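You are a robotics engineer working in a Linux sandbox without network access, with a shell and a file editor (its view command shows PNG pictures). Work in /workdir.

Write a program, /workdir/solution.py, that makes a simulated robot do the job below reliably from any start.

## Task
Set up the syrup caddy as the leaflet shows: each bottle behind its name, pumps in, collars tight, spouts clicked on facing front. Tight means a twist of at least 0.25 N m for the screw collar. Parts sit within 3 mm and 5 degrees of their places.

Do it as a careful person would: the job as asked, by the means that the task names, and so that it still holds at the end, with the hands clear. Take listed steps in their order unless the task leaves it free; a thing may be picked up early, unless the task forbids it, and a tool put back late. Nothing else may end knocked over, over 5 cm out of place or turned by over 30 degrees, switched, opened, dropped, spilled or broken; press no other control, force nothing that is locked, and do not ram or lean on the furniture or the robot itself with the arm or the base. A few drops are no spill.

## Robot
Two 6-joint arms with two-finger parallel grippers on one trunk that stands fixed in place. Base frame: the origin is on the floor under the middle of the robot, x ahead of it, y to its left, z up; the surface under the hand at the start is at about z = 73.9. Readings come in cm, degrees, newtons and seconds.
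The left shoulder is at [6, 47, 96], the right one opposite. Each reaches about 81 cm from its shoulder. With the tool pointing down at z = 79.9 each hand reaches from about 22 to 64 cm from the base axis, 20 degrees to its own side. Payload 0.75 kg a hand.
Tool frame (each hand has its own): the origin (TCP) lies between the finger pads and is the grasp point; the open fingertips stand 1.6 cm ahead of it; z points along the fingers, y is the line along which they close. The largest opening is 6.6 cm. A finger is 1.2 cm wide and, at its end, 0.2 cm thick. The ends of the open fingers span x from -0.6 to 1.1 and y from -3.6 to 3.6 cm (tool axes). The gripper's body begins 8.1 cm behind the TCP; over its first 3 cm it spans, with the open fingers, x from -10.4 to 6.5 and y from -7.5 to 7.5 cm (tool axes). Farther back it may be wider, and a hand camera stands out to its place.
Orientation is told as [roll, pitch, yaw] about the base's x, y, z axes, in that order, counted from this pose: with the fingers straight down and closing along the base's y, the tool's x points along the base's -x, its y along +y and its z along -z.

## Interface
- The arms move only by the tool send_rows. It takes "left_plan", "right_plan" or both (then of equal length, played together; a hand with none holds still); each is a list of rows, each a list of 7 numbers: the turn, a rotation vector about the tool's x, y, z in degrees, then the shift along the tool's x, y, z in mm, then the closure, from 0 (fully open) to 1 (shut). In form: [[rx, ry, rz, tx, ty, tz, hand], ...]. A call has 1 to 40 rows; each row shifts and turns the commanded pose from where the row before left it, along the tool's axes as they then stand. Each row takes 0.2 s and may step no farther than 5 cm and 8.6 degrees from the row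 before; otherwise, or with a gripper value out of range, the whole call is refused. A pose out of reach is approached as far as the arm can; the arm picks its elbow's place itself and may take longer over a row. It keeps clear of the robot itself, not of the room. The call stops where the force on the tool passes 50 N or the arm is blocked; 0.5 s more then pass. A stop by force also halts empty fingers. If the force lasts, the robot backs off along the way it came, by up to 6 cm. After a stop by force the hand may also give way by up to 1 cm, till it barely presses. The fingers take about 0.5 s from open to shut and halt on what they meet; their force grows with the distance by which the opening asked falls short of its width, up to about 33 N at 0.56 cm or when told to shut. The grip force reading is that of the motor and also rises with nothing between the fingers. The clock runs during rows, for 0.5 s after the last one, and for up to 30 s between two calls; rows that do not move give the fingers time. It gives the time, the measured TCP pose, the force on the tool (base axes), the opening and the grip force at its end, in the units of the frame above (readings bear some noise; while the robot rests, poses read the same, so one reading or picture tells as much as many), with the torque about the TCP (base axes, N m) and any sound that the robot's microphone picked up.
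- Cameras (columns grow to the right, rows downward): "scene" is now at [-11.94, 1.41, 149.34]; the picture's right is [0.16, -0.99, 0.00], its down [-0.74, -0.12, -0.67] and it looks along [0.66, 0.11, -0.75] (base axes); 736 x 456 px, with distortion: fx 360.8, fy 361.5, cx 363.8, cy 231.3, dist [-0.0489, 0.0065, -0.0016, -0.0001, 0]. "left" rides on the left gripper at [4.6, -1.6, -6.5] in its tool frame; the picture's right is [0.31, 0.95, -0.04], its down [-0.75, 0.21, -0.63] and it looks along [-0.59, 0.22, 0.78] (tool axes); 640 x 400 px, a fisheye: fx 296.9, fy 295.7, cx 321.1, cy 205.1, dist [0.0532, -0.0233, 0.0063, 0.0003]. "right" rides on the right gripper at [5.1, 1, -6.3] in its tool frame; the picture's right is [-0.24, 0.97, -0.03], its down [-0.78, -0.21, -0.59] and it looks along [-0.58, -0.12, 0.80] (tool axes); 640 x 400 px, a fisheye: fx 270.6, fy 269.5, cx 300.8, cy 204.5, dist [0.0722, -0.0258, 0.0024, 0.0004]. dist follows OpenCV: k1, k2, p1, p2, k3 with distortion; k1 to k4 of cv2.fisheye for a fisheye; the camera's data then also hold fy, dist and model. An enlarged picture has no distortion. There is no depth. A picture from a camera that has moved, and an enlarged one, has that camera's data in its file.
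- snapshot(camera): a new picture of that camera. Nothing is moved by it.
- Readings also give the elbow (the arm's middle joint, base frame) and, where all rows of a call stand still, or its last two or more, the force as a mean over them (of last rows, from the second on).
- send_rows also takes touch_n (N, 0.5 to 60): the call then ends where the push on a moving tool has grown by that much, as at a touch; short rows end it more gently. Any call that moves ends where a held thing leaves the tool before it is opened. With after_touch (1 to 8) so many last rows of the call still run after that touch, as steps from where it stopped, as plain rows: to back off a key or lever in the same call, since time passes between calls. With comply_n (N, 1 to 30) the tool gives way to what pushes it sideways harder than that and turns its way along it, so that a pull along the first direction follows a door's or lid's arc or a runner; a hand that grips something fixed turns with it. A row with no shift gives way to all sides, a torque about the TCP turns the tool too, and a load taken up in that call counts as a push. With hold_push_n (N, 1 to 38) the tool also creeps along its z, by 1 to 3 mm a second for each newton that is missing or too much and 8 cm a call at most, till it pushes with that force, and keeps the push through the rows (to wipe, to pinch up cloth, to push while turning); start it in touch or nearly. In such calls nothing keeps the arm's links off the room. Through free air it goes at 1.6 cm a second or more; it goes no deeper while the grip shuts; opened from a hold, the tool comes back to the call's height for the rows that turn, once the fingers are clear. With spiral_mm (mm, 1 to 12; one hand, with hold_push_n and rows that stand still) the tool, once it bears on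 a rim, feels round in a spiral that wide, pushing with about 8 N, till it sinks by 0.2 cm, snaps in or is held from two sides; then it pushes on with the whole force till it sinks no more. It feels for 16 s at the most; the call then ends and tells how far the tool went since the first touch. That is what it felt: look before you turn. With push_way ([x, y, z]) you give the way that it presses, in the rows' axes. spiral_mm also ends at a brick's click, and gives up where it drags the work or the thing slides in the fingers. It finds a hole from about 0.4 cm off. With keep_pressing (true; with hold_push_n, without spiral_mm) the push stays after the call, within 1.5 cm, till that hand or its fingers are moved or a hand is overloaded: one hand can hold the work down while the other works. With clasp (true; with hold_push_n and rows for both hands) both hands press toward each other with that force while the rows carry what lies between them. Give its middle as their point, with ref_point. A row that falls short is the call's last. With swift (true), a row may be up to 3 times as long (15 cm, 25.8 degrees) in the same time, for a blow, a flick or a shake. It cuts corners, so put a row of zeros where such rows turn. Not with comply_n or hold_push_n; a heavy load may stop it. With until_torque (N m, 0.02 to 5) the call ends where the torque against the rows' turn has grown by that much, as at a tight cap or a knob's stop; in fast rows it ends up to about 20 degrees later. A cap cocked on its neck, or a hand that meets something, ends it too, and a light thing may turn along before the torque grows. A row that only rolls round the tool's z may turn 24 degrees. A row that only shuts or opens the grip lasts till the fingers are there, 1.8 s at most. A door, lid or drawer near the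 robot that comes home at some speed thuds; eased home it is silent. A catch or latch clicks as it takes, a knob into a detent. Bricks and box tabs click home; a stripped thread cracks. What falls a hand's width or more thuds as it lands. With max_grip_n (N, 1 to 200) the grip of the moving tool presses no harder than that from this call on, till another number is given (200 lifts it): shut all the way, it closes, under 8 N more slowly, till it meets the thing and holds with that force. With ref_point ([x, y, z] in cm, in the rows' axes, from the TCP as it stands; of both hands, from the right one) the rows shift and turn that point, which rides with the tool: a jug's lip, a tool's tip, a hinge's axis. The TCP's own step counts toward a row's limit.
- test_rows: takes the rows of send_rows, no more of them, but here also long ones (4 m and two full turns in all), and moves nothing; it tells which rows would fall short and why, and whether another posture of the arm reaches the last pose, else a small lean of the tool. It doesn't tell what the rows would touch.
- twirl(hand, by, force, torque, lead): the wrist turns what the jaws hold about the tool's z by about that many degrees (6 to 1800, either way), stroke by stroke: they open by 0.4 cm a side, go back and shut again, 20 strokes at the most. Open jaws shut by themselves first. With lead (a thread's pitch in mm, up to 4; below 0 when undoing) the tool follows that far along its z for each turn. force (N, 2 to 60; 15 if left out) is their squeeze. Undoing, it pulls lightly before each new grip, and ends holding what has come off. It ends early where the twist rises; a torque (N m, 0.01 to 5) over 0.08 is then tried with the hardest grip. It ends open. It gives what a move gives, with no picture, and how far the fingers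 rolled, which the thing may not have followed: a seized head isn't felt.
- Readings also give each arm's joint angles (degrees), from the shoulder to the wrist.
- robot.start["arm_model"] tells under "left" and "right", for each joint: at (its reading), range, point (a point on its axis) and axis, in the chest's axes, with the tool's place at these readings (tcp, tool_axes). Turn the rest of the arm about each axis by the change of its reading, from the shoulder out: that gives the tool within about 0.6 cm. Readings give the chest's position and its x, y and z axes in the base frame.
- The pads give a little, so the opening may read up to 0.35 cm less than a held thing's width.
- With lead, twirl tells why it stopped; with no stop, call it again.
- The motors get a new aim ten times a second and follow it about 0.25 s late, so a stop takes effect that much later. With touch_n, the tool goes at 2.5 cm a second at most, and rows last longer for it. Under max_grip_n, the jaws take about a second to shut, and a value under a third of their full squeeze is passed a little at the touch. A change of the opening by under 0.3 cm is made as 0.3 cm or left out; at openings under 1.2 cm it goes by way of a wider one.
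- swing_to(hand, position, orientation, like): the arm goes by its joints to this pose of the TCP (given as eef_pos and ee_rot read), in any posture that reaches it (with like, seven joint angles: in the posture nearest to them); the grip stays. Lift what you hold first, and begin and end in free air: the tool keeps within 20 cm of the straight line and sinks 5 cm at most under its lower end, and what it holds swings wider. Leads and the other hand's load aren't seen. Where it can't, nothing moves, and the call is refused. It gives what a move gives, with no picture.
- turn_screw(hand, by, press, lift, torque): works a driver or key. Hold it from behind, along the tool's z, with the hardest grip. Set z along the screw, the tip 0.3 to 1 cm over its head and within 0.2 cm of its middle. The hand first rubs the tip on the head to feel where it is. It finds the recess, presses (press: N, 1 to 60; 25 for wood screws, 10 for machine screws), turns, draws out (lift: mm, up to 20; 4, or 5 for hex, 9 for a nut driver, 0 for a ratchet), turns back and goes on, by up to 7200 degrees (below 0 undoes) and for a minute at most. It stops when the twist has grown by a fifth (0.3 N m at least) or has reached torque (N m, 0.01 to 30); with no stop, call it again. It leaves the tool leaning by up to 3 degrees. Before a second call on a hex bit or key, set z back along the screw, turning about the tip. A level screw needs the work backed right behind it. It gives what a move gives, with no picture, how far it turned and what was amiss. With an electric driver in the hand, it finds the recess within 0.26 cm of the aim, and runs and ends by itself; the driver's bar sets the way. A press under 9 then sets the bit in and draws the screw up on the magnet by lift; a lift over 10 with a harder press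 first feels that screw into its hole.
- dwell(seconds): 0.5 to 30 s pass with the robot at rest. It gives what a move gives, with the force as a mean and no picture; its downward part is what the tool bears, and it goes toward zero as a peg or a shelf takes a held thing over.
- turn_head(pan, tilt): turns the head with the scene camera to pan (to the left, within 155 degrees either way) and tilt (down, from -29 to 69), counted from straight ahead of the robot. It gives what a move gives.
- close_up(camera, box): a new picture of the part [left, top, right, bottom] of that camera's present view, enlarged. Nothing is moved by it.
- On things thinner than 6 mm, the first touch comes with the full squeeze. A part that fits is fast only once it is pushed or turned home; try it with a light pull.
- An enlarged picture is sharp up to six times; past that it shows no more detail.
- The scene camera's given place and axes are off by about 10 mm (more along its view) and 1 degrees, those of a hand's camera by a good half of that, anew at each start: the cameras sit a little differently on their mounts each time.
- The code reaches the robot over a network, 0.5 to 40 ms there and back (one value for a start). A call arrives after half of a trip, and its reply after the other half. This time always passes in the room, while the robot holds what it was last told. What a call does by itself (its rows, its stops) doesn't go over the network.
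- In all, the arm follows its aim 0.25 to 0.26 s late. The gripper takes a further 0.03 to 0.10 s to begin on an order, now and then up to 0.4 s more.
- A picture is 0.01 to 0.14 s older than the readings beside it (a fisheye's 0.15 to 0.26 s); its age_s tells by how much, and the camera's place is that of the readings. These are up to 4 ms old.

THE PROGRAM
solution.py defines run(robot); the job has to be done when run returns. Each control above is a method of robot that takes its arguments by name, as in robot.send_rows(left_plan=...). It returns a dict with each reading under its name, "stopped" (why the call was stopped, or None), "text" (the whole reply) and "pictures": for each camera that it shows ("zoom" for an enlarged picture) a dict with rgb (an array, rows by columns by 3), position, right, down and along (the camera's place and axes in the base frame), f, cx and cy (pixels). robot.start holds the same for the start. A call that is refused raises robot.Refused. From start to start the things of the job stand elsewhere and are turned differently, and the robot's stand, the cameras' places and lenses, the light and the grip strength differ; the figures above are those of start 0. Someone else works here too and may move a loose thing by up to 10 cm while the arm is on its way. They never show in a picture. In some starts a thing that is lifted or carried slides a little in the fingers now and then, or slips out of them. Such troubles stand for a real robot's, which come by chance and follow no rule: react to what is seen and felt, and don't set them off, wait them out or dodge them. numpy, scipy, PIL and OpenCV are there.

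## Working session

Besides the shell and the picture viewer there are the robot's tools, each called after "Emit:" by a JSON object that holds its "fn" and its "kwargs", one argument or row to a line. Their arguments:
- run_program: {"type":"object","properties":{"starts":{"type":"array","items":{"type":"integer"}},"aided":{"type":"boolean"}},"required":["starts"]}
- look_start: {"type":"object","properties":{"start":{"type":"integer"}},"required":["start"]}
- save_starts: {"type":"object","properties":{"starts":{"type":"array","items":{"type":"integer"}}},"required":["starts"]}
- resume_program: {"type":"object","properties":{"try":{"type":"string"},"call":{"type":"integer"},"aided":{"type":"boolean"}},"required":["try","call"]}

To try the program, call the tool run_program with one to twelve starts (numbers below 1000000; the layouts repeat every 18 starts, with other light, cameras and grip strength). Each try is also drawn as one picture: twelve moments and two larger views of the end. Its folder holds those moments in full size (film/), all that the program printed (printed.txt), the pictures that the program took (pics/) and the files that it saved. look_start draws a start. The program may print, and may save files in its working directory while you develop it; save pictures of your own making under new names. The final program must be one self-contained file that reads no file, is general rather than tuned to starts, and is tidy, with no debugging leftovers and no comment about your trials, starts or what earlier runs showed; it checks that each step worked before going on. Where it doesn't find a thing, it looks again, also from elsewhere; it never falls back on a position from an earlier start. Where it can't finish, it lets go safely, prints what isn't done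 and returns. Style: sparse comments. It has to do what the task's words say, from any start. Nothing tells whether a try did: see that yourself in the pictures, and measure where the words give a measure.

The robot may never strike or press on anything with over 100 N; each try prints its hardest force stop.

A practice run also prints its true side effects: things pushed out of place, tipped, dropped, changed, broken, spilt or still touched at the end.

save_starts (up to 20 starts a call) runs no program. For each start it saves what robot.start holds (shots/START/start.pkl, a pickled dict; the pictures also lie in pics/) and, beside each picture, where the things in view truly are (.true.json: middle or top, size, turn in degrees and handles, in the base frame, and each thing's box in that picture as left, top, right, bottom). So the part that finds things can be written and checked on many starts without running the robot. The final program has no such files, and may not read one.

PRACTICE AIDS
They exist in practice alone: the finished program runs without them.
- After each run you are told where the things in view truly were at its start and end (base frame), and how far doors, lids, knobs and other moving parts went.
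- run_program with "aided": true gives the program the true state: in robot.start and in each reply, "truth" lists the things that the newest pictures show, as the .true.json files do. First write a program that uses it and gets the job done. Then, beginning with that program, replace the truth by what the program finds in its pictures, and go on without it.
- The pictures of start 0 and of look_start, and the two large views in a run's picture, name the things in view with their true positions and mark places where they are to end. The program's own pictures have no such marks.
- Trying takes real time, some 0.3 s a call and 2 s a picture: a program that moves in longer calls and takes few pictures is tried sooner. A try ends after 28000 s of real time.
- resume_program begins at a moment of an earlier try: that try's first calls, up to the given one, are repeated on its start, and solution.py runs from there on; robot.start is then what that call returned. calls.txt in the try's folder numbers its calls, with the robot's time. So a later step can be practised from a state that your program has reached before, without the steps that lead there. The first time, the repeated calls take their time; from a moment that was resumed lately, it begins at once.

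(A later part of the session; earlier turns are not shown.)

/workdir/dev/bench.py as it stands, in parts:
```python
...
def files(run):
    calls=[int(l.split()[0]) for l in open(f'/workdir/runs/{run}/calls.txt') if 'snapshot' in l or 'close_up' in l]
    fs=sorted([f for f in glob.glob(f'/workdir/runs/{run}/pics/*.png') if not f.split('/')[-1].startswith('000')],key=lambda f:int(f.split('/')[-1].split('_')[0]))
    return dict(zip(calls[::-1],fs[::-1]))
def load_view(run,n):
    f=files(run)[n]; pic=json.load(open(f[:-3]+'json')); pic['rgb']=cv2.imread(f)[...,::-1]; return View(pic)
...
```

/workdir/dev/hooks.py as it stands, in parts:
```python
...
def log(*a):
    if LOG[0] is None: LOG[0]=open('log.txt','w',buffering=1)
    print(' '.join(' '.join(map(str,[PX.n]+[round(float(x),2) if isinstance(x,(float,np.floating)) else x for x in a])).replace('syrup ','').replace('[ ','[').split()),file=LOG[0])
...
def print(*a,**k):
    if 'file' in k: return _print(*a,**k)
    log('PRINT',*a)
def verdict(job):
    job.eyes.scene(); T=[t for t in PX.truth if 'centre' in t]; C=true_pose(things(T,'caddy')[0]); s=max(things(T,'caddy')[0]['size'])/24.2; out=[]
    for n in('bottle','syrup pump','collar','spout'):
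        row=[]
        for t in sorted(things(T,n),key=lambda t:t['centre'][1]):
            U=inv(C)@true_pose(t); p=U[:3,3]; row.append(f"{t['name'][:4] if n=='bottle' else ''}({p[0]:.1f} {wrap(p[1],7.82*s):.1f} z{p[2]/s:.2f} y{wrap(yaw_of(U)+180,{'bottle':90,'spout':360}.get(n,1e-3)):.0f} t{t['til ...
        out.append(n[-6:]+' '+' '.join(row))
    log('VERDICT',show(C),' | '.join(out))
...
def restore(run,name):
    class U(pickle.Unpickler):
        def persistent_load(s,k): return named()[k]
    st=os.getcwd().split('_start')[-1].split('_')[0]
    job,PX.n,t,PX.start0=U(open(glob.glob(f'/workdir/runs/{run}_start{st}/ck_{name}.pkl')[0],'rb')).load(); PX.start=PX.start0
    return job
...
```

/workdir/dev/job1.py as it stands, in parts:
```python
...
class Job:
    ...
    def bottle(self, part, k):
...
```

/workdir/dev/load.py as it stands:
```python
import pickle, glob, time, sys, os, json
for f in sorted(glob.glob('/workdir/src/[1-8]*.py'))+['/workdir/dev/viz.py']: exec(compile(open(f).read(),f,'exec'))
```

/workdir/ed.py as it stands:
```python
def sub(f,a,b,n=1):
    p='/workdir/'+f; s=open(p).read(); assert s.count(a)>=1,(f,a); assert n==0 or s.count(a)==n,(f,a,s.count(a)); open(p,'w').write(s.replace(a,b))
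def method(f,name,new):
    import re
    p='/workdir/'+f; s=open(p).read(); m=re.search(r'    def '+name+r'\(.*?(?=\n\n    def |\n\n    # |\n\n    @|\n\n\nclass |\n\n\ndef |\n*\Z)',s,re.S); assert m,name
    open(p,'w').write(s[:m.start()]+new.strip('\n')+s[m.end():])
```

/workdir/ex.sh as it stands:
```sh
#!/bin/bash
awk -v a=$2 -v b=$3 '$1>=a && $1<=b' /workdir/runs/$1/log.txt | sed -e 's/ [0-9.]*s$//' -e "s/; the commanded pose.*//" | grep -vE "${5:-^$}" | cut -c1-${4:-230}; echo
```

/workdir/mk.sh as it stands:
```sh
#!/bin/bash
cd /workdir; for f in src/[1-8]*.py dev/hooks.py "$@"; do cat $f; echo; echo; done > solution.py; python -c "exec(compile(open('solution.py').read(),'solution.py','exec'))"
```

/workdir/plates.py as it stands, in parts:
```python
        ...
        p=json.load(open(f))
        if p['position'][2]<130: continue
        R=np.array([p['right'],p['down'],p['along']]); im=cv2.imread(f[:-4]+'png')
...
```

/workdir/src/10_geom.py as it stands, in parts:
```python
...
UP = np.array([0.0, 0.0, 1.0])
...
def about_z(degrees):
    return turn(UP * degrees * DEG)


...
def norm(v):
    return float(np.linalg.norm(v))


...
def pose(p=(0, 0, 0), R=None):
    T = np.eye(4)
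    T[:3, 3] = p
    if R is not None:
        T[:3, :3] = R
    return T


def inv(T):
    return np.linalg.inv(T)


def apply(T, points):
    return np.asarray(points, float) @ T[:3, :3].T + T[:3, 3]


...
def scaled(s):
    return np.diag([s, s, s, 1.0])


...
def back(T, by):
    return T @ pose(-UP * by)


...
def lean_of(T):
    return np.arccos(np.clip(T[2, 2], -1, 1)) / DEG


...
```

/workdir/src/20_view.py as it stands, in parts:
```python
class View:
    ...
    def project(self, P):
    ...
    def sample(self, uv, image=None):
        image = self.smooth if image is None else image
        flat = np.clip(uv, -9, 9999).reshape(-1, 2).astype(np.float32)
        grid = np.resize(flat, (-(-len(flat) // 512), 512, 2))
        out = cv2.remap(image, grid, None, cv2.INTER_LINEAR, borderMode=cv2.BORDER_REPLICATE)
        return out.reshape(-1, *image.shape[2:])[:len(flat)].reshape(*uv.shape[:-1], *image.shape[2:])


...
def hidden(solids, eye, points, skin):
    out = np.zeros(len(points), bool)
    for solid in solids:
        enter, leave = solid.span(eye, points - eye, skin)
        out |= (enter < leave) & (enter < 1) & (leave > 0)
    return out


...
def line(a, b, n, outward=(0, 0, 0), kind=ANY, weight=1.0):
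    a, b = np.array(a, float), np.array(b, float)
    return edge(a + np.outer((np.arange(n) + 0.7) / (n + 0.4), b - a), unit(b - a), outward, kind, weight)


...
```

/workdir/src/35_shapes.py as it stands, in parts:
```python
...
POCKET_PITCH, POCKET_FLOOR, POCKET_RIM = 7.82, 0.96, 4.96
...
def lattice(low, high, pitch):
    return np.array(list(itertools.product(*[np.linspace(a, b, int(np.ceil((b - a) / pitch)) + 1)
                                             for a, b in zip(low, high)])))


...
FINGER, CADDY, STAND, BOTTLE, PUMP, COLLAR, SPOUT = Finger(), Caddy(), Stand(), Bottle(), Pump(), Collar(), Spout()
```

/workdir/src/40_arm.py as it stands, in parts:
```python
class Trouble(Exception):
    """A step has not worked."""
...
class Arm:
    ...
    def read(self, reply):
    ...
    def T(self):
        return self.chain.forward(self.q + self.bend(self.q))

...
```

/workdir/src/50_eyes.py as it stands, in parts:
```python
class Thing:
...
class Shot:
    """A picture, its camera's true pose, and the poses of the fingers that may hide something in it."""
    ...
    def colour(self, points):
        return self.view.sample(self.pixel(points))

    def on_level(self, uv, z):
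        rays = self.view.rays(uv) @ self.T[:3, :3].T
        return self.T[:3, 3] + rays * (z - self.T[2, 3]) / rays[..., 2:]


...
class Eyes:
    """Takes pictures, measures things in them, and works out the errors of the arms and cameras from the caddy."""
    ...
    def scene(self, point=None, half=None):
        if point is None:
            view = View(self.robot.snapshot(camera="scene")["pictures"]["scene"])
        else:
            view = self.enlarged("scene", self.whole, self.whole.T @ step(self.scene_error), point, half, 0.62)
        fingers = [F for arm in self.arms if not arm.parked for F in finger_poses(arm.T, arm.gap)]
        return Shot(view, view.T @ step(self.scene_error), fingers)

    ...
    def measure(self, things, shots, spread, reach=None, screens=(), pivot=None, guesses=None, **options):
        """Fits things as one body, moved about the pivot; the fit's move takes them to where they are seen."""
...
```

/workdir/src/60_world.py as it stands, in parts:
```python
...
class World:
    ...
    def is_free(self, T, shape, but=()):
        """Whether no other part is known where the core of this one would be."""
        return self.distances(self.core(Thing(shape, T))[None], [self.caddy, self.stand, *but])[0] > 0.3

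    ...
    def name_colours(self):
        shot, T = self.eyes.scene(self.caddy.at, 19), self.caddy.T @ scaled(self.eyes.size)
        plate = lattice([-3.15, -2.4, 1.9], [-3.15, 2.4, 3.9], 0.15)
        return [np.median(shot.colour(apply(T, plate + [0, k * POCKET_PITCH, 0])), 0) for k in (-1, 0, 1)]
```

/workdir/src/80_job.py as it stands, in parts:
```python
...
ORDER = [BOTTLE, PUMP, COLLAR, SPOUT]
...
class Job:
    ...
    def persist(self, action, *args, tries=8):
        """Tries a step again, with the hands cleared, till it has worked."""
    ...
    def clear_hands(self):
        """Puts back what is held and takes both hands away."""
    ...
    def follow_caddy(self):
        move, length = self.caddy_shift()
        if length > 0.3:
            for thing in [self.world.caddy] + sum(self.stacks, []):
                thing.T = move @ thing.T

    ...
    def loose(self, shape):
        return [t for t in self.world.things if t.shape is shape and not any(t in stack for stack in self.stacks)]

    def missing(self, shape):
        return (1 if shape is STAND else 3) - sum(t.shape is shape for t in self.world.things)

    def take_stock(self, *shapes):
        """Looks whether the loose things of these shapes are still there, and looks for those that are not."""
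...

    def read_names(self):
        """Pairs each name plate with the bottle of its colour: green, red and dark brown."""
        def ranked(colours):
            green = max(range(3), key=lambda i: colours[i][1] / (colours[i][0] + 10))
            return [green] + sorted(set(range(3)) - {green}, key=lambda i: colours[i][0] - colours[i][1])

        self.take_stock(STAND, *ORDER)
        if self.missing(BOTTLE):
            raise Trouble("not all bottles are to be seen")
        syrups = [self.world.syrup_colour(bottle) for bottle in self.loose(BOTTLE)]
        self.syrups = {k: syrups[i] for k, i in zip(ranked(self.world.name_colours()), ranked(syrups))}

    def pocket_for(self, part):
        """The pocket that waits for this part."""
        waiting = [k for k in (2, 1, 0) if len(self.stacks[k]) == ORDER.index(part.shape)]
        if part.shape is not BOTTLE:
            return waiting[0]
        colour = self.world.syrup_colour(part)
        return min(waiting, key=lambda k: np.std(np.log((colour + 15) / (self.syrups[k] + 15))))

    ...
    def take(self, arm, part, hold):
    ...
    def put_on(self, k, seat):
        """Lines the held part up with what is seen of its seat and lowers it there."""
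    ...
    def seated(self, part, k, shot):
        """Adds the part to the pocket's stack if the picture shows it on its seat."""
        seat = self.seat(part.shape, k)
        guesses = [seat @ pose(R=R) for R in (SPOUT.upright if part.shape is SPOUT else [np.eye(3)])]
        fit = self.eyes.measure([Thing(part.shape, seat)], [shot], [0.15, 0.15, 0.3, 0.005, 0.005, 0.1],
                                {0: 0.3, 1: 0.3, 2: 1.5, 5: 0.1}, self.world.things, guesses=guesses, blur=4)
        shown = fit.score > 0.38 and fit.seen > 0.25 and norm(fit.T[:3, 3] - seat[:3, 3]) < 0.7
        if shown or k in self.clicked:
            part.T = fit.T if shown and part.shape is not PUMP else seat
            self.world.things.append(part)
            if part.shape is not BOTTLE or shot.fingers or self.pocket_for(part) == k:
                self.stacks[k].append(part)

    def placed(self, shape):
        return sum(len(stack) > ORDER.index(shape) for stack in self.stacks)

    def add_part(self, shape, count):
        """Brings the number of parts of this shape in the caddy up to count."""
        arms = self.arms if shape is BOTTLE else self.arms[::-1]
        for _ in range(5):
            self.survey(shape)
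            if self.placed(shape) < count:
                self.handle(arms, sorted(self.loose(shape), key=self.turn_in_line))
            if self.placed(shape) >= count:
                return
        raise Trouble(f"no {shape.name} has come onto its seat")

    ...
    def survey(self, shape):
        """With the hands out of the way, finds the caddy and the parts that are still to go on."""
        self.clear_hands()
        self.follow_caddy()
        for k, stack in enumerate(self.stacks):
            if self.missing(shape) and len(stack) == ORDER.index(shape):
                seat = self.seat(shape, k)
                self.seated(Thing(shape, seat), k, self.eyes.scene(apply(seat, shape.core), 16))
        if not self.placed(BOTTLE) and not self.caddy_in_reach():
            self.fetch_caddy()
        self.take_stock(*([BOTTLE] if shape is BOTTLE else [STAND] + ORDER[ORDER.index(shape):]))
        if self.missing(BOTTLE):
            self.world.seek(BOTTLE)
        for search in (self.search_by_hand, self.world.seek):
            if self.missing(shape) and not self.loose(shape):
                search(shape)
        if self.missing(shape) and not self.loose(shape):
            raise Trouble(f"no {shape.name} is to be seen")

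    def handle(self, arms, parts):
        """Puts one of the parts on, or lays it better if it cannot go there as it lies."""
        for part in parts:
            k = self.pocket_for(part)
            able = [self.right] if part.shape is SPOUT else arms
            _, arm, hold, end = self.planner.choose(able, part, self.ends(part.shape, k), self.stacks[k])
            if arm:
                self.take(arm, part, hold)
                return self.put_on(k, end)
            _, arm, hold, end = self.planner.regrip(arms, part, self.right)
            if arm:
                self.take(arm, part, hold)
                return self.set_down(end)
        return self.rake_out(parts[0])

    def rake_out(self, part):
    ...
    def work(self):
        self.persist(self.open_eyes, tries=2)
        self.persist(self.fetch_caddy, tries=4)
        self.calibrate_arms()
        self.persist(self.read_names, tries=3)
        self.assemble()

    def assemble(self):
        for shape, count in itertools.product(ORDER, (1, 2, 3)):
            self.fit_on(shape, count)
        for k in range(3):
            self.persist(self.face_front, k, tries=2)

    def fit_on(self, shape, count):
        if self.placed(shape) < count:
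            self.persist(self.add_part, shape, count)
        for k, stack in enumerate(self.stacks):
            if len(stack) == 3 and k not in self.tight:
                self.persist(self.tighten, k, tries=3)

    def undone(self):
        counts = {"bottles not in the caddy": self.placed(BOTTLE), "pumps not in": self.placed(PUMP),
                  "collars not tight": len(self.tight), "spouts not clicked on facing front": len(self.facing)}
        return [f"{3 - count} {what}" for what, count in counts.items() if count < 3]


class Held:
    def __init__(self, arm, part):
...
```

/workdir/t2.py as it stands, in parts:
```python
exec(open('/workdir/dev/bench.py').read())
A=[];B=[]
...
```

View /workdir/pics/a.png

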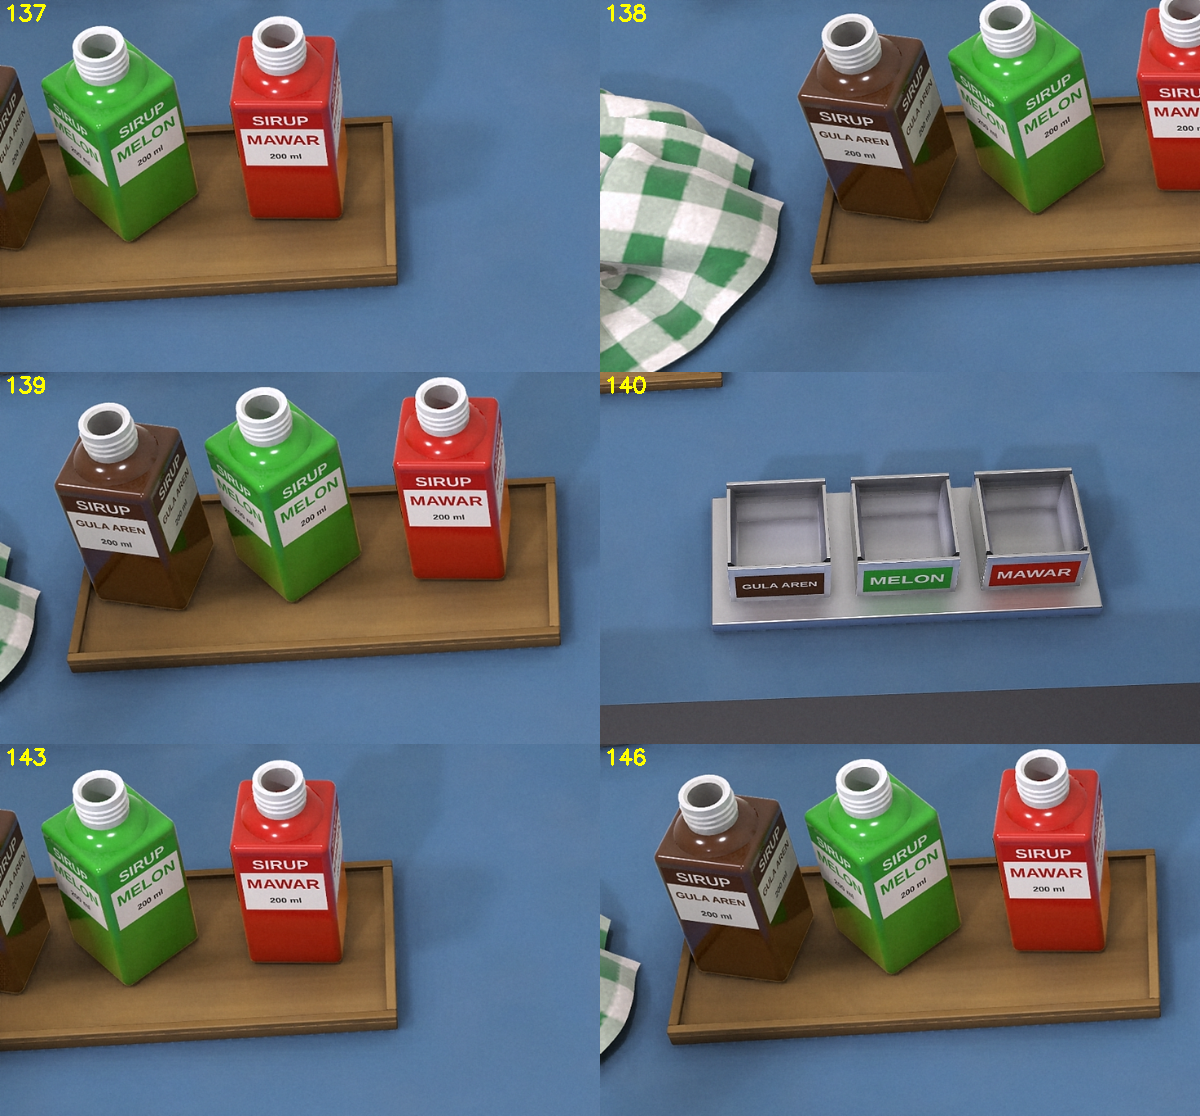

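```bash
cd /workdir && awk '$1>=170 && $1<=300 {printf "%s:%s ",$1,substr($4,1,2)}' runs/042_start302/calls.txt; python - <<'E'
exec(open('/workdir/dev/bench.py').read())
F=files('042_start302')
ims=[]
for n in sorted(F):
    if 170<n<275 and json.load(open(F[n][:-3]+'json'))['position'][2]>130:
        im=cv2.imread(F[n]); im=cv2.resize(im,(280,174),interpolation=cv2.INTER_AREA); cv2.putText(im,str(n),(4,20),0,0.7,(0,255,255),2); ims.append(im)
while len(ims)%5: ims.append(ims[0]*0)
cv2.imwrite('pics/a.png',np.vstack([np.hstack(ims[i:i+5]) for i in range(0,len(ims),5)]))
E
```

```text
170:se 171:se 172:se 173:se 174:se 175:se 176:cl 177:se 178:se 179:sw 180:cl 181:cl 182:cl 183:cl 184:cl 185:sn 186:te 187:te 188:te 189:te 190:se 191:sw 192:se 193:cl 194:se 195:se 196:se 197:se 198:se 199:se 200:cl 201:se 202:cl 203:se 204:se 205:se 206:se 207:se 208:se 209:se 210:se 211:se 212:se 213:se 214:se 215:sw 216:cl 217:cl 218:cl 219:cl 220:cl 221:cl 222:cl 223:cl 224:cl 225:te 226:te 227:se 228:sw 229:se 230:cl 231:se 232:se 233:se 234:se 235:se 236:se 237:cl 238:se 239:cl 240:se 241:se 242:se 243:se 244:se 245:se 246:se 247:se 248:se 249:se 250:se 251:se 252:se 253:se 254:cl 255:se 256:se 257:sw 258:cl 259:cl 260:cl 261:cl 262:sn 263:te 264:te 265:se 266:sw 267:se 268:cl 269:se 270:se 271:se 272:se 273:se 274:se 275:cl 276:se 277:cl 278:se 279:se 280:se 281:se 282:se 283:se 284:se 285:se 286:se 287:se 288:se 289:se 290:sw 291:cl 292:cl 293:cl 294:cl 295:cl 296:cl 297:te 298:te 299:te 300:te 
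```

View /workdir/pics/a.png

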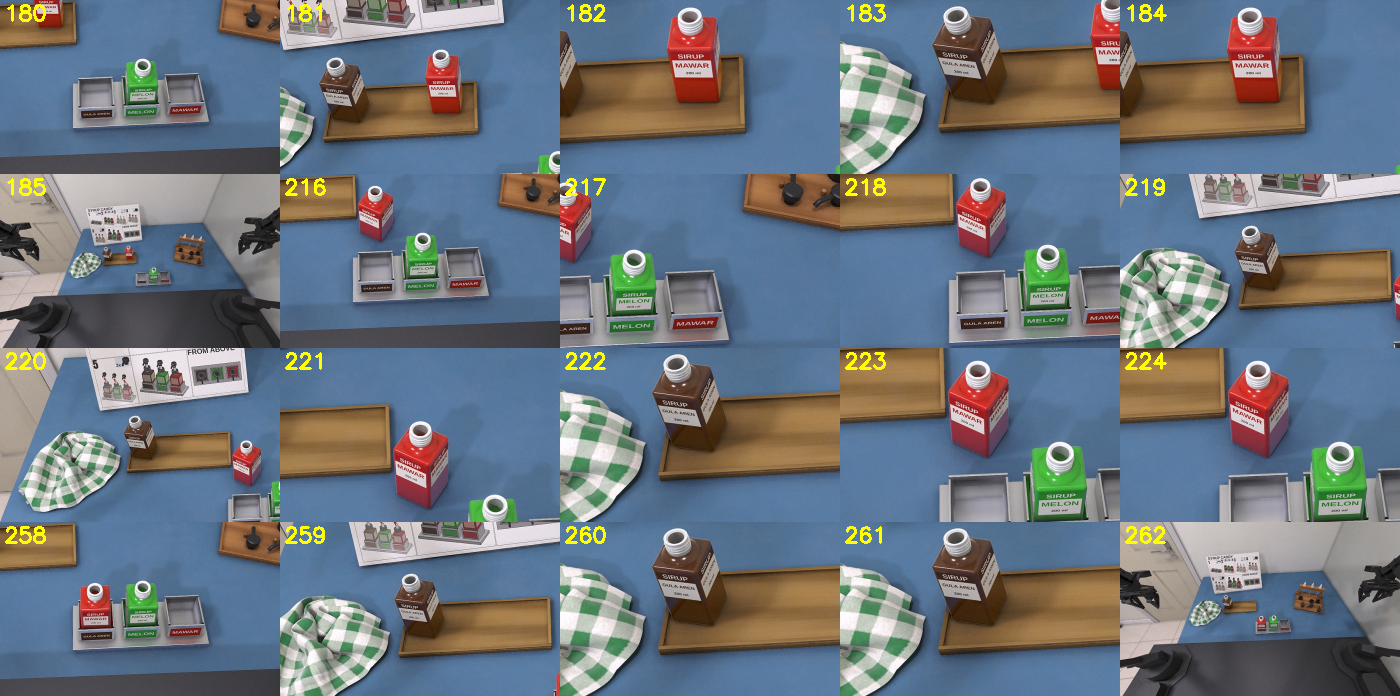

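```bash
cd /workdir && sed -n '/^class Bottle/,/^class Pump/p' src/35_shapes.py; grep -n "def hidden" -A14 src/*.py; grep -n "def lattice" -A6 src/*.py; grep -n "^NECK_TOP\|^SHOULDER" src/*.py
cat > t2.py <<'E'
exec(open('/workdir/dev/bench.py').read())
import re
def old(view,M):
    eye=inv(M)[:3,3]; R=max(map(about_z,BOTTLE.turns),key=lambda R:eye@R[:,0])
    patch=np.vstack([lattice([2.5,-1.8,1.5],[2.5,1.8,4.2],0.5),lattice([2.5,-1.8,7.8],[2.5,1.8,8.8],0.3)])
    return np.median(view.sample(view.project(apply(M,patch@R.T))),0)
def new(view,M):
    side=lattice([2.5,-1.8,1],[2.5,1.8,8.8],0.4); top=lattice([1.7,-1.9,9.2],[2.1,1.9,9.2],0.25)
    pts=np.vstack([np.vstack([side,top])@about_z(a) for a in BOTTLE.turns]); eye=inv(M)[:3,3]
    pts=pts[~hidden(BOTTLE.solids,eye,pts,-0.2)]
    c=view.sample(view.project(apply(M,pts))); ch=np.ptp(c,axis=1)
    return np.median(c[ch>=np.percentile(ch,60)],0)
out=[]
for d in sorted(glob.glob('runs/0[23]*_start*')):
    run=d.split('/')[-1]
    if not os.path.exists(d+'/fits.pkl') or not open(d+'/log.txt').read().startswith(('7 ','6 ','5 ')): continue
    ns={int(l.split()[0]) for l in open(d+'/log.txt') if 'confirm bottle True' in l}
    for n,items in pickle.load(open(d+'/fits.pkl','rb')):
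        if n in ns and items[0][0]=='Bottle':
            try: v=load_view(run,n)
            except Exception: continue
            if v.T[2,3]>130: out.append((run,n,old(v,items[0][1]),new(v,items[0][1])))
pickle.dump(out,open('/tmp/col.pkl','wb')); print(len(out),len({o[0] for o in out}))
E
python t2.py
```

```text
class Bottle(Part):
    name, tone, core, reach = "bottle", LIGHT, UP * 10.75, 2
    width, opening, slant, most_slant, seat, rise, weight = 2.35, 4.5, 25, 45, 0.0, 4.4, 0.3
    turns = range(0, 360, 90)
    upright, fallen, tumbled = resting(0, yaws=range(0, 90, 15)), [resting(90)], any_way(105, range(0, 90, 18))
    solids = [Hull([[i * x, j * y, z] for i in (-1, 1) for j in (-1, 1) for x, y in ((2.5, 2.15), (2.15, 2.5))
                    for z in (0.2, 8.9)]), Drum(1.2, 8, NECK_TOP)]
    points = np.vstack([lattice([-2.45, -2.45, 0], [2.45, 2.45, 9], 2), hoops((1.35, NECK_TOP))])

    def edges(self, eye):
        rows = [rim(1.35, NECK_TOP, 1, eye, 24, LIGHT), ring(0.85, NECK_TOP, 24, DARK),
                rod([0, 0, 10.4], [0, 0, 11.3], 1.33, eye, 3, LIGHT, 0.5), ring(1.25, 10.03, 24, LIGHT, 0.7, 1, eye)]
        for R in map(about_z, self.turns):
            x, y, z = eye @ R
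            face = []
            if x > 2.5 + 0.2 * norm(eye):
                face.append(upright_frame(2.5, -2.12, 2.12, 4.66, 7.47, (5, 8), LIGHT))
            if (x > 2.5) != (z < 0):
                face.append(line([2.44, -2.2, 0.08], [2.44, 2.2, 0.08], 6, weight=0.5))
            if (x > 2.5) != (z > 9.1):
                face.append(line([2.44, -2.2, 9.1], [2.44, 2.2, 9.1], 7))
            if (x > 2.5) != (y > 2.5):
                corner = rod([2.15, 2.15, 0.3], [2.15, 2.15, 8.8], 0.35, eye @ R, 12)
                face.append(corner[corner[:, 6] + corner[:, 7] > 0])
            rows += [edge(*(f[:, k:k + 3] @ R.T for k in (0, 3, 6)), f[:, 9], f[:, 10]) for f in face]
        return np.vstack(rows)


class Pump(Part):
src/20_view.py:101:def hidden(solids, eye, points, skin):
src/20_view.py-102-    out = np.zeros(len(points), bool)
src/20_view.py-103-    for solid in solids:
src/20_view.py-104-        enter, leave = solid.span(eye, points - eye, skin)
src/20_view.py-105-        out |= (enter < leave) & (enter < 1) & (leave > 0)
src/20_view.py-106-    return out
src/20_view.py-107-
src/20_view.py-108-
src/20_view.py-109-# An edge is a set of rows: point, tangent, outward direction, kind, weight.
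src/20_view.py-110-ANY, LIGHT, DARK, TINT = 0, 1, 2, 3
src/20_view.py-111-
src/20_view.py-112-
src/20_view.py-113-def edge(points, tangent, outward, kind, weight):
src/20_view.py-114-    rows = np.zeros((len(points), 11))
src/20_view.py-115-    rows[:, :3], rows[:, 3:6], rows[:, 6:9], rows[:, 9], rows[:, 10] = points, tangent, outward, kind, weight
src/35_shapes.py:15:def lattice(low, high, pitch):
src/35_shapes.py-16-    return np.array(list(itertools.product(*[np.linspace(a, b, int(np.ceil((b - a) / pitch)) + 1)
src/35_shapes.py-17-                                             for a, b in zip(low, high)])))
src/35_shapes.py-18-
src/35_shapes.py-19-
src/35_shapes.py-20-def hoops(*sizes):
src/35_shapes.py-21-    return np.vstack([ring(r, z, 12)[:, :3] for r, z in sizes])
src/35_shapes.py:3:NECK_TOP, STEM_TOP, NIB_TOP, TUBE_END = 11.6, 2.2, 3.5, -9.8
412 55
```

```bash
cd /workdir && cat > t3.py <<'E'
import pickle,numpy as np,collections,cv2
np.set_printoptions(precision=0,suppress=True)
out=pickle.load(open('/tmp/col.pkl','rb')); R=collections.defaultdict(list)
for r,n,o,w in out: R[r].append((n,o,w))
metrics={'old':(1,lambda a,b:np.std(np.log((a+15)/(b+15)))),'new-std':(2,lambda a,b:np.std(np.log((a+15)/(b+15)))),'new-norm':(2,lambda a,b:np.linalg.norm(np.log((a+15)/(b+15)))),
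 'new-rg':(2,lambda a,b:abs(a[0]-a[1]-b[0]+b[1])),'new-norm-rg':(2,lambda a,b:np.linalg.norm(np.log((a+15)/(b+15))[:2])),'new-euc':(2,lambda a,b:np.linalg.norm(a-b))}
for name,(i,m) in metrics.items():
    rat=[]
    for r,L in R.items():
        if len(L)<4: continue
        for s in L[3:]:
            t=int(np.argmin([metrics['new-euc'][1](s[2],x[2]) for x in L[:3]]))
            d=[m(s[i],x[i]) for x in L[:3]]; rat.append((round(d[t]/min(d[:t]+d[t+1:]),2),r,s[0]))
    rat.sort(reverse=True); print(name,len(rat),[(float(a),b[:3]+b[9:],c) for a,b,c in rat[:5]])
E
python t3.py; cat > t4.py <<'E'
src=open('t2.py').read().split('out=[]')[0]; exec(src)
e=Eyes(None,None); e.size=1.0
for n,at in ((137,[51.3,9.1,75.3]),(138,[50.2,25.4,75.3]),(139,[51,17.8,75.3]),(224,[41,1,74.4])):
    v=load_view('042_start302',n); s=Shot(v,v.T,[])
    at=s.on_level(np.array([v.w,v.h])/2,at[2])
    f=e.measure([Thing(BOTTLE,pose(at))],[s],[2,2,2,.03,.03,.15],{0:2,1:2,5:.11},guesses=[pose(at,R) for R in BOTTLE.upright])
    print(n,round(f.score,2),old(v,s.back@f.T).round(),new(v,s.back@f.T).round())
E
python t4.py
```

```text
old 247 [(15.75, '034222', 358), (10.539999961853027, '034222', 319), (2.430000066757202, '034222', 399), (1.840000033378601, '027110', 454), (1.2300000190734863, '035232', 190)]
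new-std 247 [(1.8300000429153442, '034222', 358), (1.7400000095367432, '034222', 319), (1.5099999904632568, '034222', 399), (1.0, '023106', 132), (0.75, '035232', 304)]
new-norm 247 [(1.6699999570846558, '027117', 306), (1.559999942779541, '034225', 218), (1.440000057220459, '027117', 272), (1.3600000143051147, '035232', 304), (1.1299999952316284, '034227', 329)]
new-rg 247 [(8.779999732971191, '034222', 319), (8.720000267028809, '034222', 399), (6.829999923706055, '034222', 358), (1.0, '023106', 132), (0.3400000035762787, '034226', 317)]
new-norm-rg 247 [(1.0, '023106', 132), (0.9399999976158142, '034225', 218), (0.8999999761581421, '034222', 399), (0.8799999952316284, '027117', 306), (0.75, '034222', 319)]
new-euc 247 [(1.0, '023106', 132), (0.800000011920929, '034222', 399), (0.7400000095367432, '027117', 306), (0.7099999785423279, '034225', 218), (0.699999988079071, '035232', 304)]
137 0.79 [152.  33.  22.] [189.  53.  45.]
138 0.75 [63. 38. 24.] [65. 40. 14.]
139 0.75 [ 51. 106.  28.] [ 70. 164.  60.]
224 0.76 [152.  46.  59.] [188.  50.  51.]
```

```bash
cd /workdir && cat > t4.py <<'E'
exec(open('/workdir/dev/bench.py').read())
out=pickle.load(open('/tmp/col.pkl','rb')); np.set_printoptions(precision=0,suppress=True)
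ims=[]
for run,n in (('034_start222',319),('034_start222',399),('027_start117',306),('034_start225',218),('035_start232',304),('023_start106',132),('034_start227',329),('034_start226',317)):
    L=[o for o in out if o[0]==run]; print(run,n,[o[3] for o in L[:3]],[o[3] for o in L if o[1]==n])
    im=cv2.resize(cv2.imread(files(run)[n]),(340,210),interpolation=cv2.INTER_AREA); cv2.putText(im,run[9:]+' '+str(n),(4,20),0,0.7,(0,255,255),2); ims.append(im)
cv2.imwrite('pics/a.png',np.vstack([np.hstack(ims[:4]),np.hstack(ims[4:])]))
E
python t4.py | sed 's/array//g;s/, dtype=float32//g'
```

```text
034_start222 319 [([152.,  65.,  69.]), ([74., 53., 33.]), ([ 85., 165.,  72.])] [([132., 104.,  92.])]
034_start222 399 [([152.,  65.,  69.]), ([74., 53., 33.]), ([ 85., 165.,  72.])] [([112., 100.,  93.])]
027_start117 306 [([155.,  46.,  54.]), ([ 70., 135.,  57.]), ([62., 35., 18.])] [([87., 58., 56.])]
034_start225 218 [([ 72., 150.,  78.]), ([167.,  61.,  39.]), ([62., 42., 16.])] [([91., 71., 53.])]
035_start232 304 [([76., 45., 19.]), ([ 83., 155.,  74.]), ([171.,  47.,  39.])] [([99., 74., 62.])]
023_start106 132 [([75., 41., 21.]), ([160.,  39.,  52.]), ([75., 41., 21.])] [([ 79., 140.,  52.])]
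034_start227 329 [([ 68., 158.,  53.]), ([81., 47., 21.]), ([194.,  50.,  43.])] [([104.,  67.,  50.])]
034_start226 317 [([147.,  51.,  59.]), ([76., 47., 28.]), ([ 72., 133.,  54.])] [([185.,  55.,  66.])]
```

View /workdir/pics/a.png

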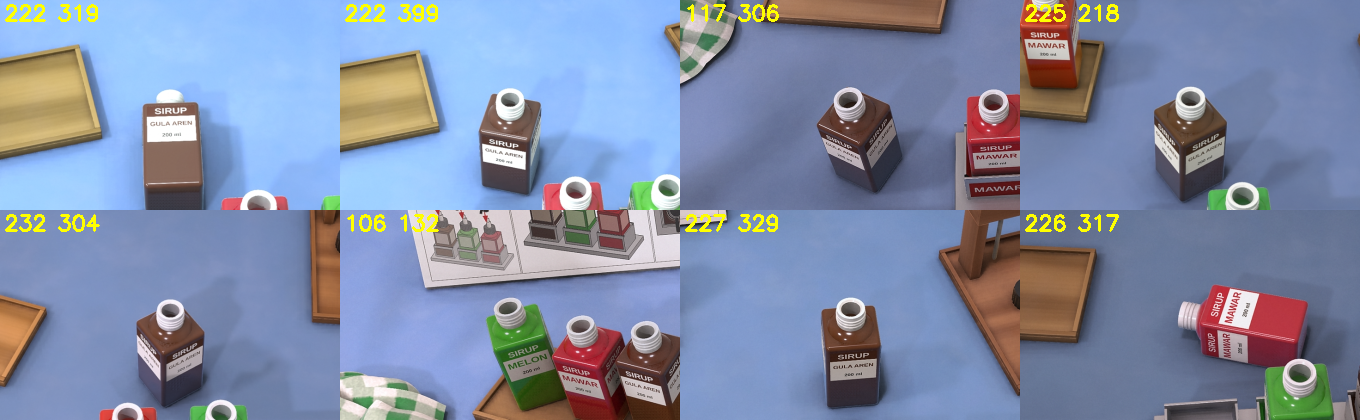

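```bash
cd /workdir && cat > t.py <<'E'
from ed import *
w='src/60_world.py'; f='src/80_job.py'
method(w,'syrup_colour','''
    def redness(self, shot, points):
        """Red less green where the colour is most vivid; white print, gloss and the mirrored table change it little."""
        values = shot.colour(points) @ [1, -1, 0]
        return np.median(values[np.abs(values) >= np.median(np.abs(values))])

    def syrup_colour(self, bottle):
        shot, size = self.eyes.scene(apply(bottle.T, 5 * UP), 16), scaled(self.eyes.size)
        side = np.vstack([lattice([2.5, -1.8, 1], [2.5, 1.8, 8.8], 0.4), lattice([1.7, -1.9, 9.2], [2.1, 1.9, 9.2], 0.25)])
        points = apply(bottle.T @ size, np.vstack([side @ about_z(yaw) for yaw in BOTTLE.turns]))
        shown = np.ones(len(points), bool)
        for thing in self.things:
            local = inv(thing.T @ size)
            shown &= ~hidden(thing.shape.solids, apply(local, shot.T[:3, 3]), apply(local, points), -0.2 if thing is bottle else 0.3)
        if not shown.any():
            raise Trouble("a bottle's colour is not to be seen")
        return self.redness(shot, points[shown])
''')
sub(w,"return [np.median(shot.colour(apply(T, plate + [0, k * POCKET_PITCH, 0])), 0) for k in (-1, 0, 1)]",
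      "return [self.redness(shot, apply(T, plate + [0, k * POCKET_PITCH, 0])) for k in (-1, 0, 1)]")
method(f,'read_names','''
    def read_names(self):
        """Pairs each name plate with the bottle of its colour: green, dark brown and red."""
        self.survey(BOTTLE)
        self.take_stock(STAND, *ORDER)
        if self.missing(BOTTLE):
            raise Trouble("not all bottles are to be seen")
        syrups, names = sorted(map(self.world.syrup_colour, self.loose(BOTTLE))), self.world.name_colours()
        if np.diff([syrups, sorted(names)]).min() < 15:
            raise Trouble("the syrups cannot be told apart")
        self.syrups = [syrups[sorted(names).index(name)] for name in names]
''')
sub(f,'''        self.survey(BOTTLE)
        self.take_stock(STAND, *ORDER)''','''        self.follow_caddy()
        self.take_stock(STAND, *ORDER)''')
method(f,'pocket_for','''
    def pockets(self, shape):
        """For each loose part of this shape, the pocket that waits for it."""
        parts, waiting = self.loose(shape), [k for k in (2, 1, 0) if len(self.stacks[k]) == ORDER.index(shape)]
        if shape is not BOTTLE:
            return {part: waiting[0] for part in parts}
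        colours = np.array([self.world.syrup_colour(part) for part in parts])
        orders = itertools.permutations(waiting, len(parts))
        return dict(zip(parts, min(orders, key=lambda order: norm(colours - [self.syrups[k] for k in order]))))
''')
sub(f,"self.pocket_for(part) == k:","self.pockets(BOTTLE)[part] == k:")
sub(f,"self.handle(arms, sorted(self.loose(shape), key=self.turn_in_line))","self.handle(arms, self.line_up(shape))")
method(f,'turn_in_line','''
    def line_up(self, shape):
        """Loose parts with their pockets, the near and upright first; the leftmost pocket's bottle would be in the others' way."""
        def place(part, k):
            return part.at[0] + 10 * (lean_of(part.T) > 30) + 15 * (shape is BOTTLE and k == 2)

        return sorted(self.pockets(shape).items(), key=lambda pair: place(*pair))
''')
sub(f,"def handle(self, arms, parts):","def handle(self, arms, line):")
sub(f,'''        for part in parts:
            k = self.pocket_for(part)
''','''        for part, k in line:
''')
sub(f,"return self.rake_out(parts[0])","return self.rake_out(line[0][0])")
method(f,'assemble','''
    def assemble(self):
        self.persist(self.fill_pockets, tries=2)
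        for shape, count in itertools.product(ORDER[1:], (1, 2, 3)):
            self.fit_on(shape, count)
        for k in range(3):
            self.persist(self.face_front, k, tries=2)

    def fill_pockets(self):
        for count in (1, 2, 3):
            self.fit_on(BOTTLE, count)
        self.clear_hands()
        self.follow_caddy()
        syrups = [self.world.syrup_colour(stack[0]) for stack in self.stacks]
        for k, named in zip(np.argsort(syrups), np.argsort(self.syrups)):
            if k != named:
                self.stacks[k].clear()
        if self.placed(BOTTLE) < 3:
            raise Trouble("a bottle stands behind a wrong name")
''')
sub(f,'"bottles not in the caddy"','"bottles not behind their names"')
E
python t.py; grep -n "pocket_for\|turn_in_line" src/* dev/*.py; cat dev/s2.py; sed -n '/^class Caddy/,/def edges/p' src/35_shapes.py
```

```text
SLIPS.update({221:{('bottle',1):0.85,('bottle',4):0.7},222:{('bottle',2):0.75,('bottle',5):0.9},223:{('bottle',2):0.9,('bottle',4):0.15},224:{('bottle',3):0.85,('bottle',1):0.1},
225:{('bottle',3):0.92,('bottle',5):0.8},226:{('bottle',4):0.85},227:{('bottle',4):0.93,('bottle',1):0.6},228:{('bottle',1):0.95,('bottle',3):0.7}})
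Job.assemble=lambda job: [job.fit_on(BOTTLE,n) for n in (1,2,3)]
def main(robot):
    job=Job(robot)
    try: job.work()
    except Trouble as t: log('GAVE UP',t)
    job.clear_hands(); verdict(job)
_persist=Job.persist
def persist(self,action,*a,tries=8): return _persist(self,action,*a,tries=min(tries,5))
Job.persist=persist
_survey=Job.survey
def survey(self,shape): self.clear_hands(); checkpoint(self,f's{PX.n}'); _survey(self,shape)
Job.survey=survey
class Caddy(Shape):
    name, tone, core, reach = "caddy", ANY, UP * 2.5, 7
    upright = resting(0, yaws=range(-45, 46, 15))
    points = lattice([-4.55, -12.1, 0], [4.55, 12.1, 0], 1.5)

    def __init__(self):
        self.solids = [box([-4.55, -12.1, 0], [4.55, 12.1, 0.87])]
        rows = [level_frame(-4.55, 4.55, -12.1, 12.1, z, (12, 30), ANY, w) for z, w in ((0, 0.3), (0.87, 0.6))]
        for y in (-POCKET_PITCH, 0, POCKET_PITCH):
            self.solids.append(box([-3.11, y - 3.11, 0], [3.11, y + 3.11, POCKET_RIM]))
            rows += [level_frame(-a, a, y - a, y + a, POCKET_RIM, (8, 8), kind, 0.6)
                     for a, kind in ((3.11, LIGHT), (2.875, DARK))]
            rows += [line([i, y + j, 0.87], [i, y + j, POCKET_RIM], 4, weight=0.3)
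                     for i in (-3.11, 3.11) for j in (-3.11, 3.11)]
            rows.append(upright_frame(-3.15, y - 2.7, y + 2.7, 1.6, 4.18, (5, 9), TINT))
        self.rows = np.vstack(rows)


class Stand(Shape):
    name, tone, core, reach = "stand", ANY, UP * 0.8, 7
    upright = resting(0, yaws=range(-45, 46, 15))
    points = lattice([-10, -11, 0], [10, 11, 0], 22)
    solids = ([box([-10, -11, 0], [10, 11, TRAY_FLOOR - 0.1]), box([5, -9.5, 8.85], [8.2, 9.5, RACK_TOP - 0.15])]
              + [box([5.7, y - 1, 0], [7.5, y + 1, 9]) for y in (-8, 8)])
    rows = np.vstack([level_frame(-10, 10, -11, 11, z, (20, 20)) for z in (0, 1.1)]
                     + [level_frame(5, 8.2, -9.5, 9.5, z, (4, 20)) for z in (8.85, RACK_TOP)]
                     + [line([x, y, 1], [x, y, 8.85], 6) for x in (5.7, 7.5) for y in (-9, -7, 7, 9)])


class Bottle(Part):
    name, tone, core, reach = "bottle", LIGHT, UP * 10.75, 2
    width, opening, slant, most_slant, seat, rise, weight = 2.35, 4.5, 25, 45, 0.0, 4.4, 0.3
    turns = range(0, 360, 90)
    upright, fallen, tumbled = resting(0, yaws=range(0, 90, 15)), [resting(90)], any_way(105, range(0, 90, 18))
    solids = [Hull([[i * x, j * y, z] for i in (-1, 1) for j in (-1, 1) for x, y in ((2.5, 2.15), (2.15, 2.5))
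                    for z in (0.2, 8.9)]), Drum(1.2, 8, NECK_TOP)]
    points = np.vstack([lattice([-2.45, -2.45, 0], [2.45, 2.45, 9], 2), hoops((1.35, NECK_TOP))])

    def edges(self, eye):
```

```bash
cd /workdir && cat > t.py <<'E'
from ed import *
f='src/80_job.py'
sub(f,'''            if arm:
                self.take(arm, part, hold)
                return self.put_on(k, end)''','''            if arm and self.world.is_free(end, part.shape, [part, *self.stacks[k]]):
                self.take(arm, part, hold)
                return self.put_on(k, end)''')
E
python t.py
sed -i 's/    return np.median(c\[ch>=np.percentile(ch,60)\],0)/    v=c@[1,-1,0]; return np.r_[np.median(c[ch>=np.percentile(ch,60)],0),np.median(v[np.abs(v)>=np.median(np.abs(v))])]/' t2.py && python t2.py && python - <<'E'
import pickle,numpy as np
v=np.sort([o[3][3] for o in pickle.load(open('/tmp/col.pkl','rb'))]); g=np.argsort(np.diff(v))[-2:]
print([(int(a.min()),int(a.max()),len(a)) for a in np.split(v,np.sort(g)+1)])
E
grep CHECKPOINT runs/035_start230/log.txt | head -1
cat > dev/main6.py <<'E'
def main(robot):
    job=restore('035','bottle1')
    job.read_names(); log('SYRUPS',job.syrups)
    job.syrups=job.syrups[::-1]
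    for n in (1,2,3): job.fit_on(BOTTLE,n)
    job.syrups=job.syrups[::-1]; log('SWAPPED BACK')
    job.persist(job.fill_pockets,tries=2)
    job.clear_hands(); job.eyes.scene(); verdict(job)
E
./mk.sh dev/main6.py
```

```text
412 55
[(-131, -39, 141), (12, 154, 269), (177, 192, 2)]
140 CHECKPOINT bottle1
```

Emit:
{"fn": "resume_program", "kwargs": {
  "try": "035_start230",
  "call": 140,
  "aided": true
}}

```text
start 230: the program ran to its end; ended at 2600 s after 1815 calls; force stops 0; side effects: none; picture: runs/043_start230/film.png
truly, at the start (base frame, cm): syrup caddy middle [52.0, -11.3, 76.9], turned -86.0 degrees; palm sugar syrup bottle middle [50.2, 25.4, 80.9], turned 78.0 degrees; syrup pump middle [61.3, -34.8, 82.4], turned 63.0 degrees; melon syrup bottle middle [51.0, 17.8, 80.9], turned -46.0 degrees; syrup pump middle [59.6, -40.5, 82.4], turned 80.0 degrees; rose syrup bottle middle [51.3, 9.1, 80.9], turned 177.0 degrees; syrup pump middle [57.9, -46.2, 82.4], turned -126.0 degrees; screw collar middle [56.7, -32.8, 76.0], turned -32.0 degrees; pump spout middle [49.6, -32.7, 76.5], turned 75.0 degrees; screw collar middle [52.7, -40.8, 76.0], turned 129.0 degrees; pump spout middle [47.0, -37.5, 76.5], turned -159.0 degrees; screw collar middle [52.4, -46.0, 76.0], turned 120.0 degrees; pump spout middle [44.4, -44.0, 76.5], turned 71.0 degrees; pump stand middle [53.3, -38.6, 79.9], turned -107.0 degrees; bottle board middle [50.1, 16.6, 75.0], turned -88.0 degrees
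truly, at the end (base frame, cm): syrup caddy middle [31.7, -7.9, 76.9], turned -90.0 degrees; palm sugar syrup bottle middle [31.8, -15.6, 81.1], turned 89.0 degrees; syrup pump middle [61.3, -34.8, 82.4], turned 63.0 degrees; melon syrup bottle middle [31.7, -7.9, 81.1], turned -91.0 degrees; syrup pump middle [59.6, -40.5, 82.4], turned 80.0 degrees; rose syrup bottle middle [43.4, -4.1, 80.1], turned -180.0 degrees; syrup pump middle [57.9, -46.2, 82.4], turned -126.0 degrees; screw collar middle [56.7, -32.8, 76.0], turned -32.0 degrees; pump spout middle [49.6, -32.7, 76.5], turned 75.0 degrees; screw collar middle [52.7, -40.8, 76.0], turned 129.0 degrees; pump spout middle [47.0, -37.5, 76.5], turned -159.0 degrees; screw collar middle [52.4, -46.0, 76.0], turned 120.0 degrees; pump spout middle [44.4, -44.0, 76.5], turned 71.0 degrees; napkin middle [47.3, 42.4, 76.3], its own corners [[47.5, 40.6, 74.4], [51.9, 33.4, 75.5], [49.6, 31.7, 74.4], [36.3, 50.4, 74.5]], 31% lying open; pump stand middle [53.3, -38.6, 79.9], turned -107.0 degrees
```

```bash
cd /workdir && grep -E "colour|SYRUPS|SWAPPED|PRINT|PUT_ON|SET_DOWN|VERDICT|Trace|END" runs/043_start230/log.txt | cut -c1-150 | sed 's/ [0-9.]*s$//' | tr '\n' ';'
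```

```text
144 syrup_colour 123.69;145 syrup_colour -67.8;146 syrup_colour 28.23;147 name_colours 78.34 -59.68 18.99;147 SYRUPS [np.float64(123.6943416595459), np.float64(-67.80069732666016), np.float64(28.233200073242188)];150 syrup_colour 123.52;151 syrup_colour -68.23;152 syrup_colour 28.21;166 SET_DOWN;189 syrup_colour 123.7;190 syrup_colour -68.25;191 syrup_colour 27.49;204 PUT_ON 0;226 syrup_colour 123.86;227 syrup_colour -68.83;240 PUT_ON 1;263 syrup_colour 125.46;276 PUT_ON 2;293 SWAPPED BACK;298 syrup_colour 32.98;299 syrup_colour -88.98;300 syrup_colour 139.28;300 PRINT fill_pockets: a bottle stands behind a wrong name;303 syrup_colour 32.93;304 syrup_colour 139.33;322 SET_DOWN;344 syrup_colour 33.07;345 syrup_colour 112.29;363 SET_DOWN;385 syrup_colour 33.12;386 syrup_colour 112.86;406 SET_DOWN;428 syrup_colour 33.04;429 syrup_colour 113.7;449 SET_DOWN;471 syrup_colour 33.24;472 syrup_colour 112.45;491 SET_DOWN;503 PRINT add_part: no bottle has come onto its seat;513 syrup_colour 33.14;514 syrup_colour 113.2;532 SET_DOWN;554 syrup_colour 33.13;555 syrup_colour 110.36;573 SET_DOWN;595 syrup_colour 33.19;596 syrup_colour 113.77;615 SET_DOWN;637 syrup_colour 33.18;638 syrup_colour 111.77;658 SET_DOWN;680 syrup_colour 33.12;681 syrup_colour 114.47;699 SET_DOWN;711 PRINT add_part: no bottle has come onto its seat;721 syrup_colour 32.97;722 syrup_colour 115.76;740 SET_DOWN;762 syrup_colour 33.01;763 syrup_colour 115.69;781 SET_DOWN;803 syrup_colour 33.08;804 syrup_colour 116.13;824 SET_DOWN;846 syrup_colour 33.19;847 syrup_colour 115.94;865 SET_DOWN;887 syrup_colour 33.12;888 syrup_colour 115.95;906 SET_DOWN;918 PRINT add_part: no bottle has come onto its seat;928 syrup_colour 33.24;929 syrup_colour 111.12;948 SET_DOWN;970 syrup_colour 32.94;971 syrup_colour 108.38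;989 SET_DOWN;1011 syrup_colour 33.04;1012 syrup_colour 112.93;1030 SET_DOWN;1052 syrup_colour 33.12;1053 syrup_colour 113.82;1071 SET_DOWN;1093 syrup_colour 33.2;1094 syrup_colour 114.02;1113 SET_DOWN;1125 PRINT add_part: no bottle has come onto its seat;1135 syrup_colour 33.21;1136 syrup_colour 113.97;1154 SET_DOWN;1176 syrup_colour 33.06;1177 syrup_colour 113.38;1195 SET_DOWN;1217 syrup_colour 33.16;1218 syrup_colour 114.52;1236 SET_DOWN;1258 syrup_colour 33.07;1259 syrup_colour 112.6;1279 SET_DOWN;1301 syrup_colour 33.03;1302 syrup_colour 112.3;1320 SET_DOWN;1332 PRINT add_part: no bottle has come onto its seat;1342 syrup_colour 33.11;1343 syrup_colour 113.85;1361 SET_DOWN;1383 syrup_colour 33.04;1384 syrup_colour 111.05;1402 SET_DOWN;1424 syrup_colour 33.15;1425 syrup_colour 113.69;1443 SET_DOWN;1465 syrup_colour 33.1;1466 syrup_colour 113.05;1484 SET_DOWN;1506 syrup_colour 33.2;1507 syrup_colour 111.24;1525 SET_DOWN;1537 PRINT add_part: no bottle has come onto its seat;1547 syrup_colour 33.15;1548 syrup_colour 108.84;1567 SET_DOWN;1589 syrup_colour 33.12;1590 syrup_colour 113.62;1608 SET_DOWN;1630 syrup_colour 33.01;1631 syrup_colour 112.43;1649 SET_DOWN;1671 syrup_colour 33.13;1672 syrup_colour 112.88;1692 SET_DOWN;1714 syrup_colour 33.01;1715 syrup_colour 112.48;1733 SET_DOWN;1745 PRINT add_part: no bottle has come onto its seat;1755 syrup_colour 33.04;1756 syrup_colour 109.51;1774 SET_DOWN;1796 syrup_colour 33.1;1797 syrup_colour 110.94;1815 SET_DOWN;1837 syrup_colour 33.18;1838 syrup_colour 109.06;1857 SET_DOWN;1879 syrup_colour 33.2;1880 syrup_colour 113.37;1899 SET_DOWN;1921 syrup_colour 33.17;1922 syrup_colour 111.88;1940 SET_DOWN;1952 PRINT add_part: no bottle has come onto its seat;1955 PRINT fill_pockets: no bottle has come onto its seat;1955 Traceback (most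 recent call last): File "solution.py", line 1561, in persist return action(*args) File "solution.py", line 2252, in g try: r=f(se;1955 END real 2529.35 cpu 435.03;
```

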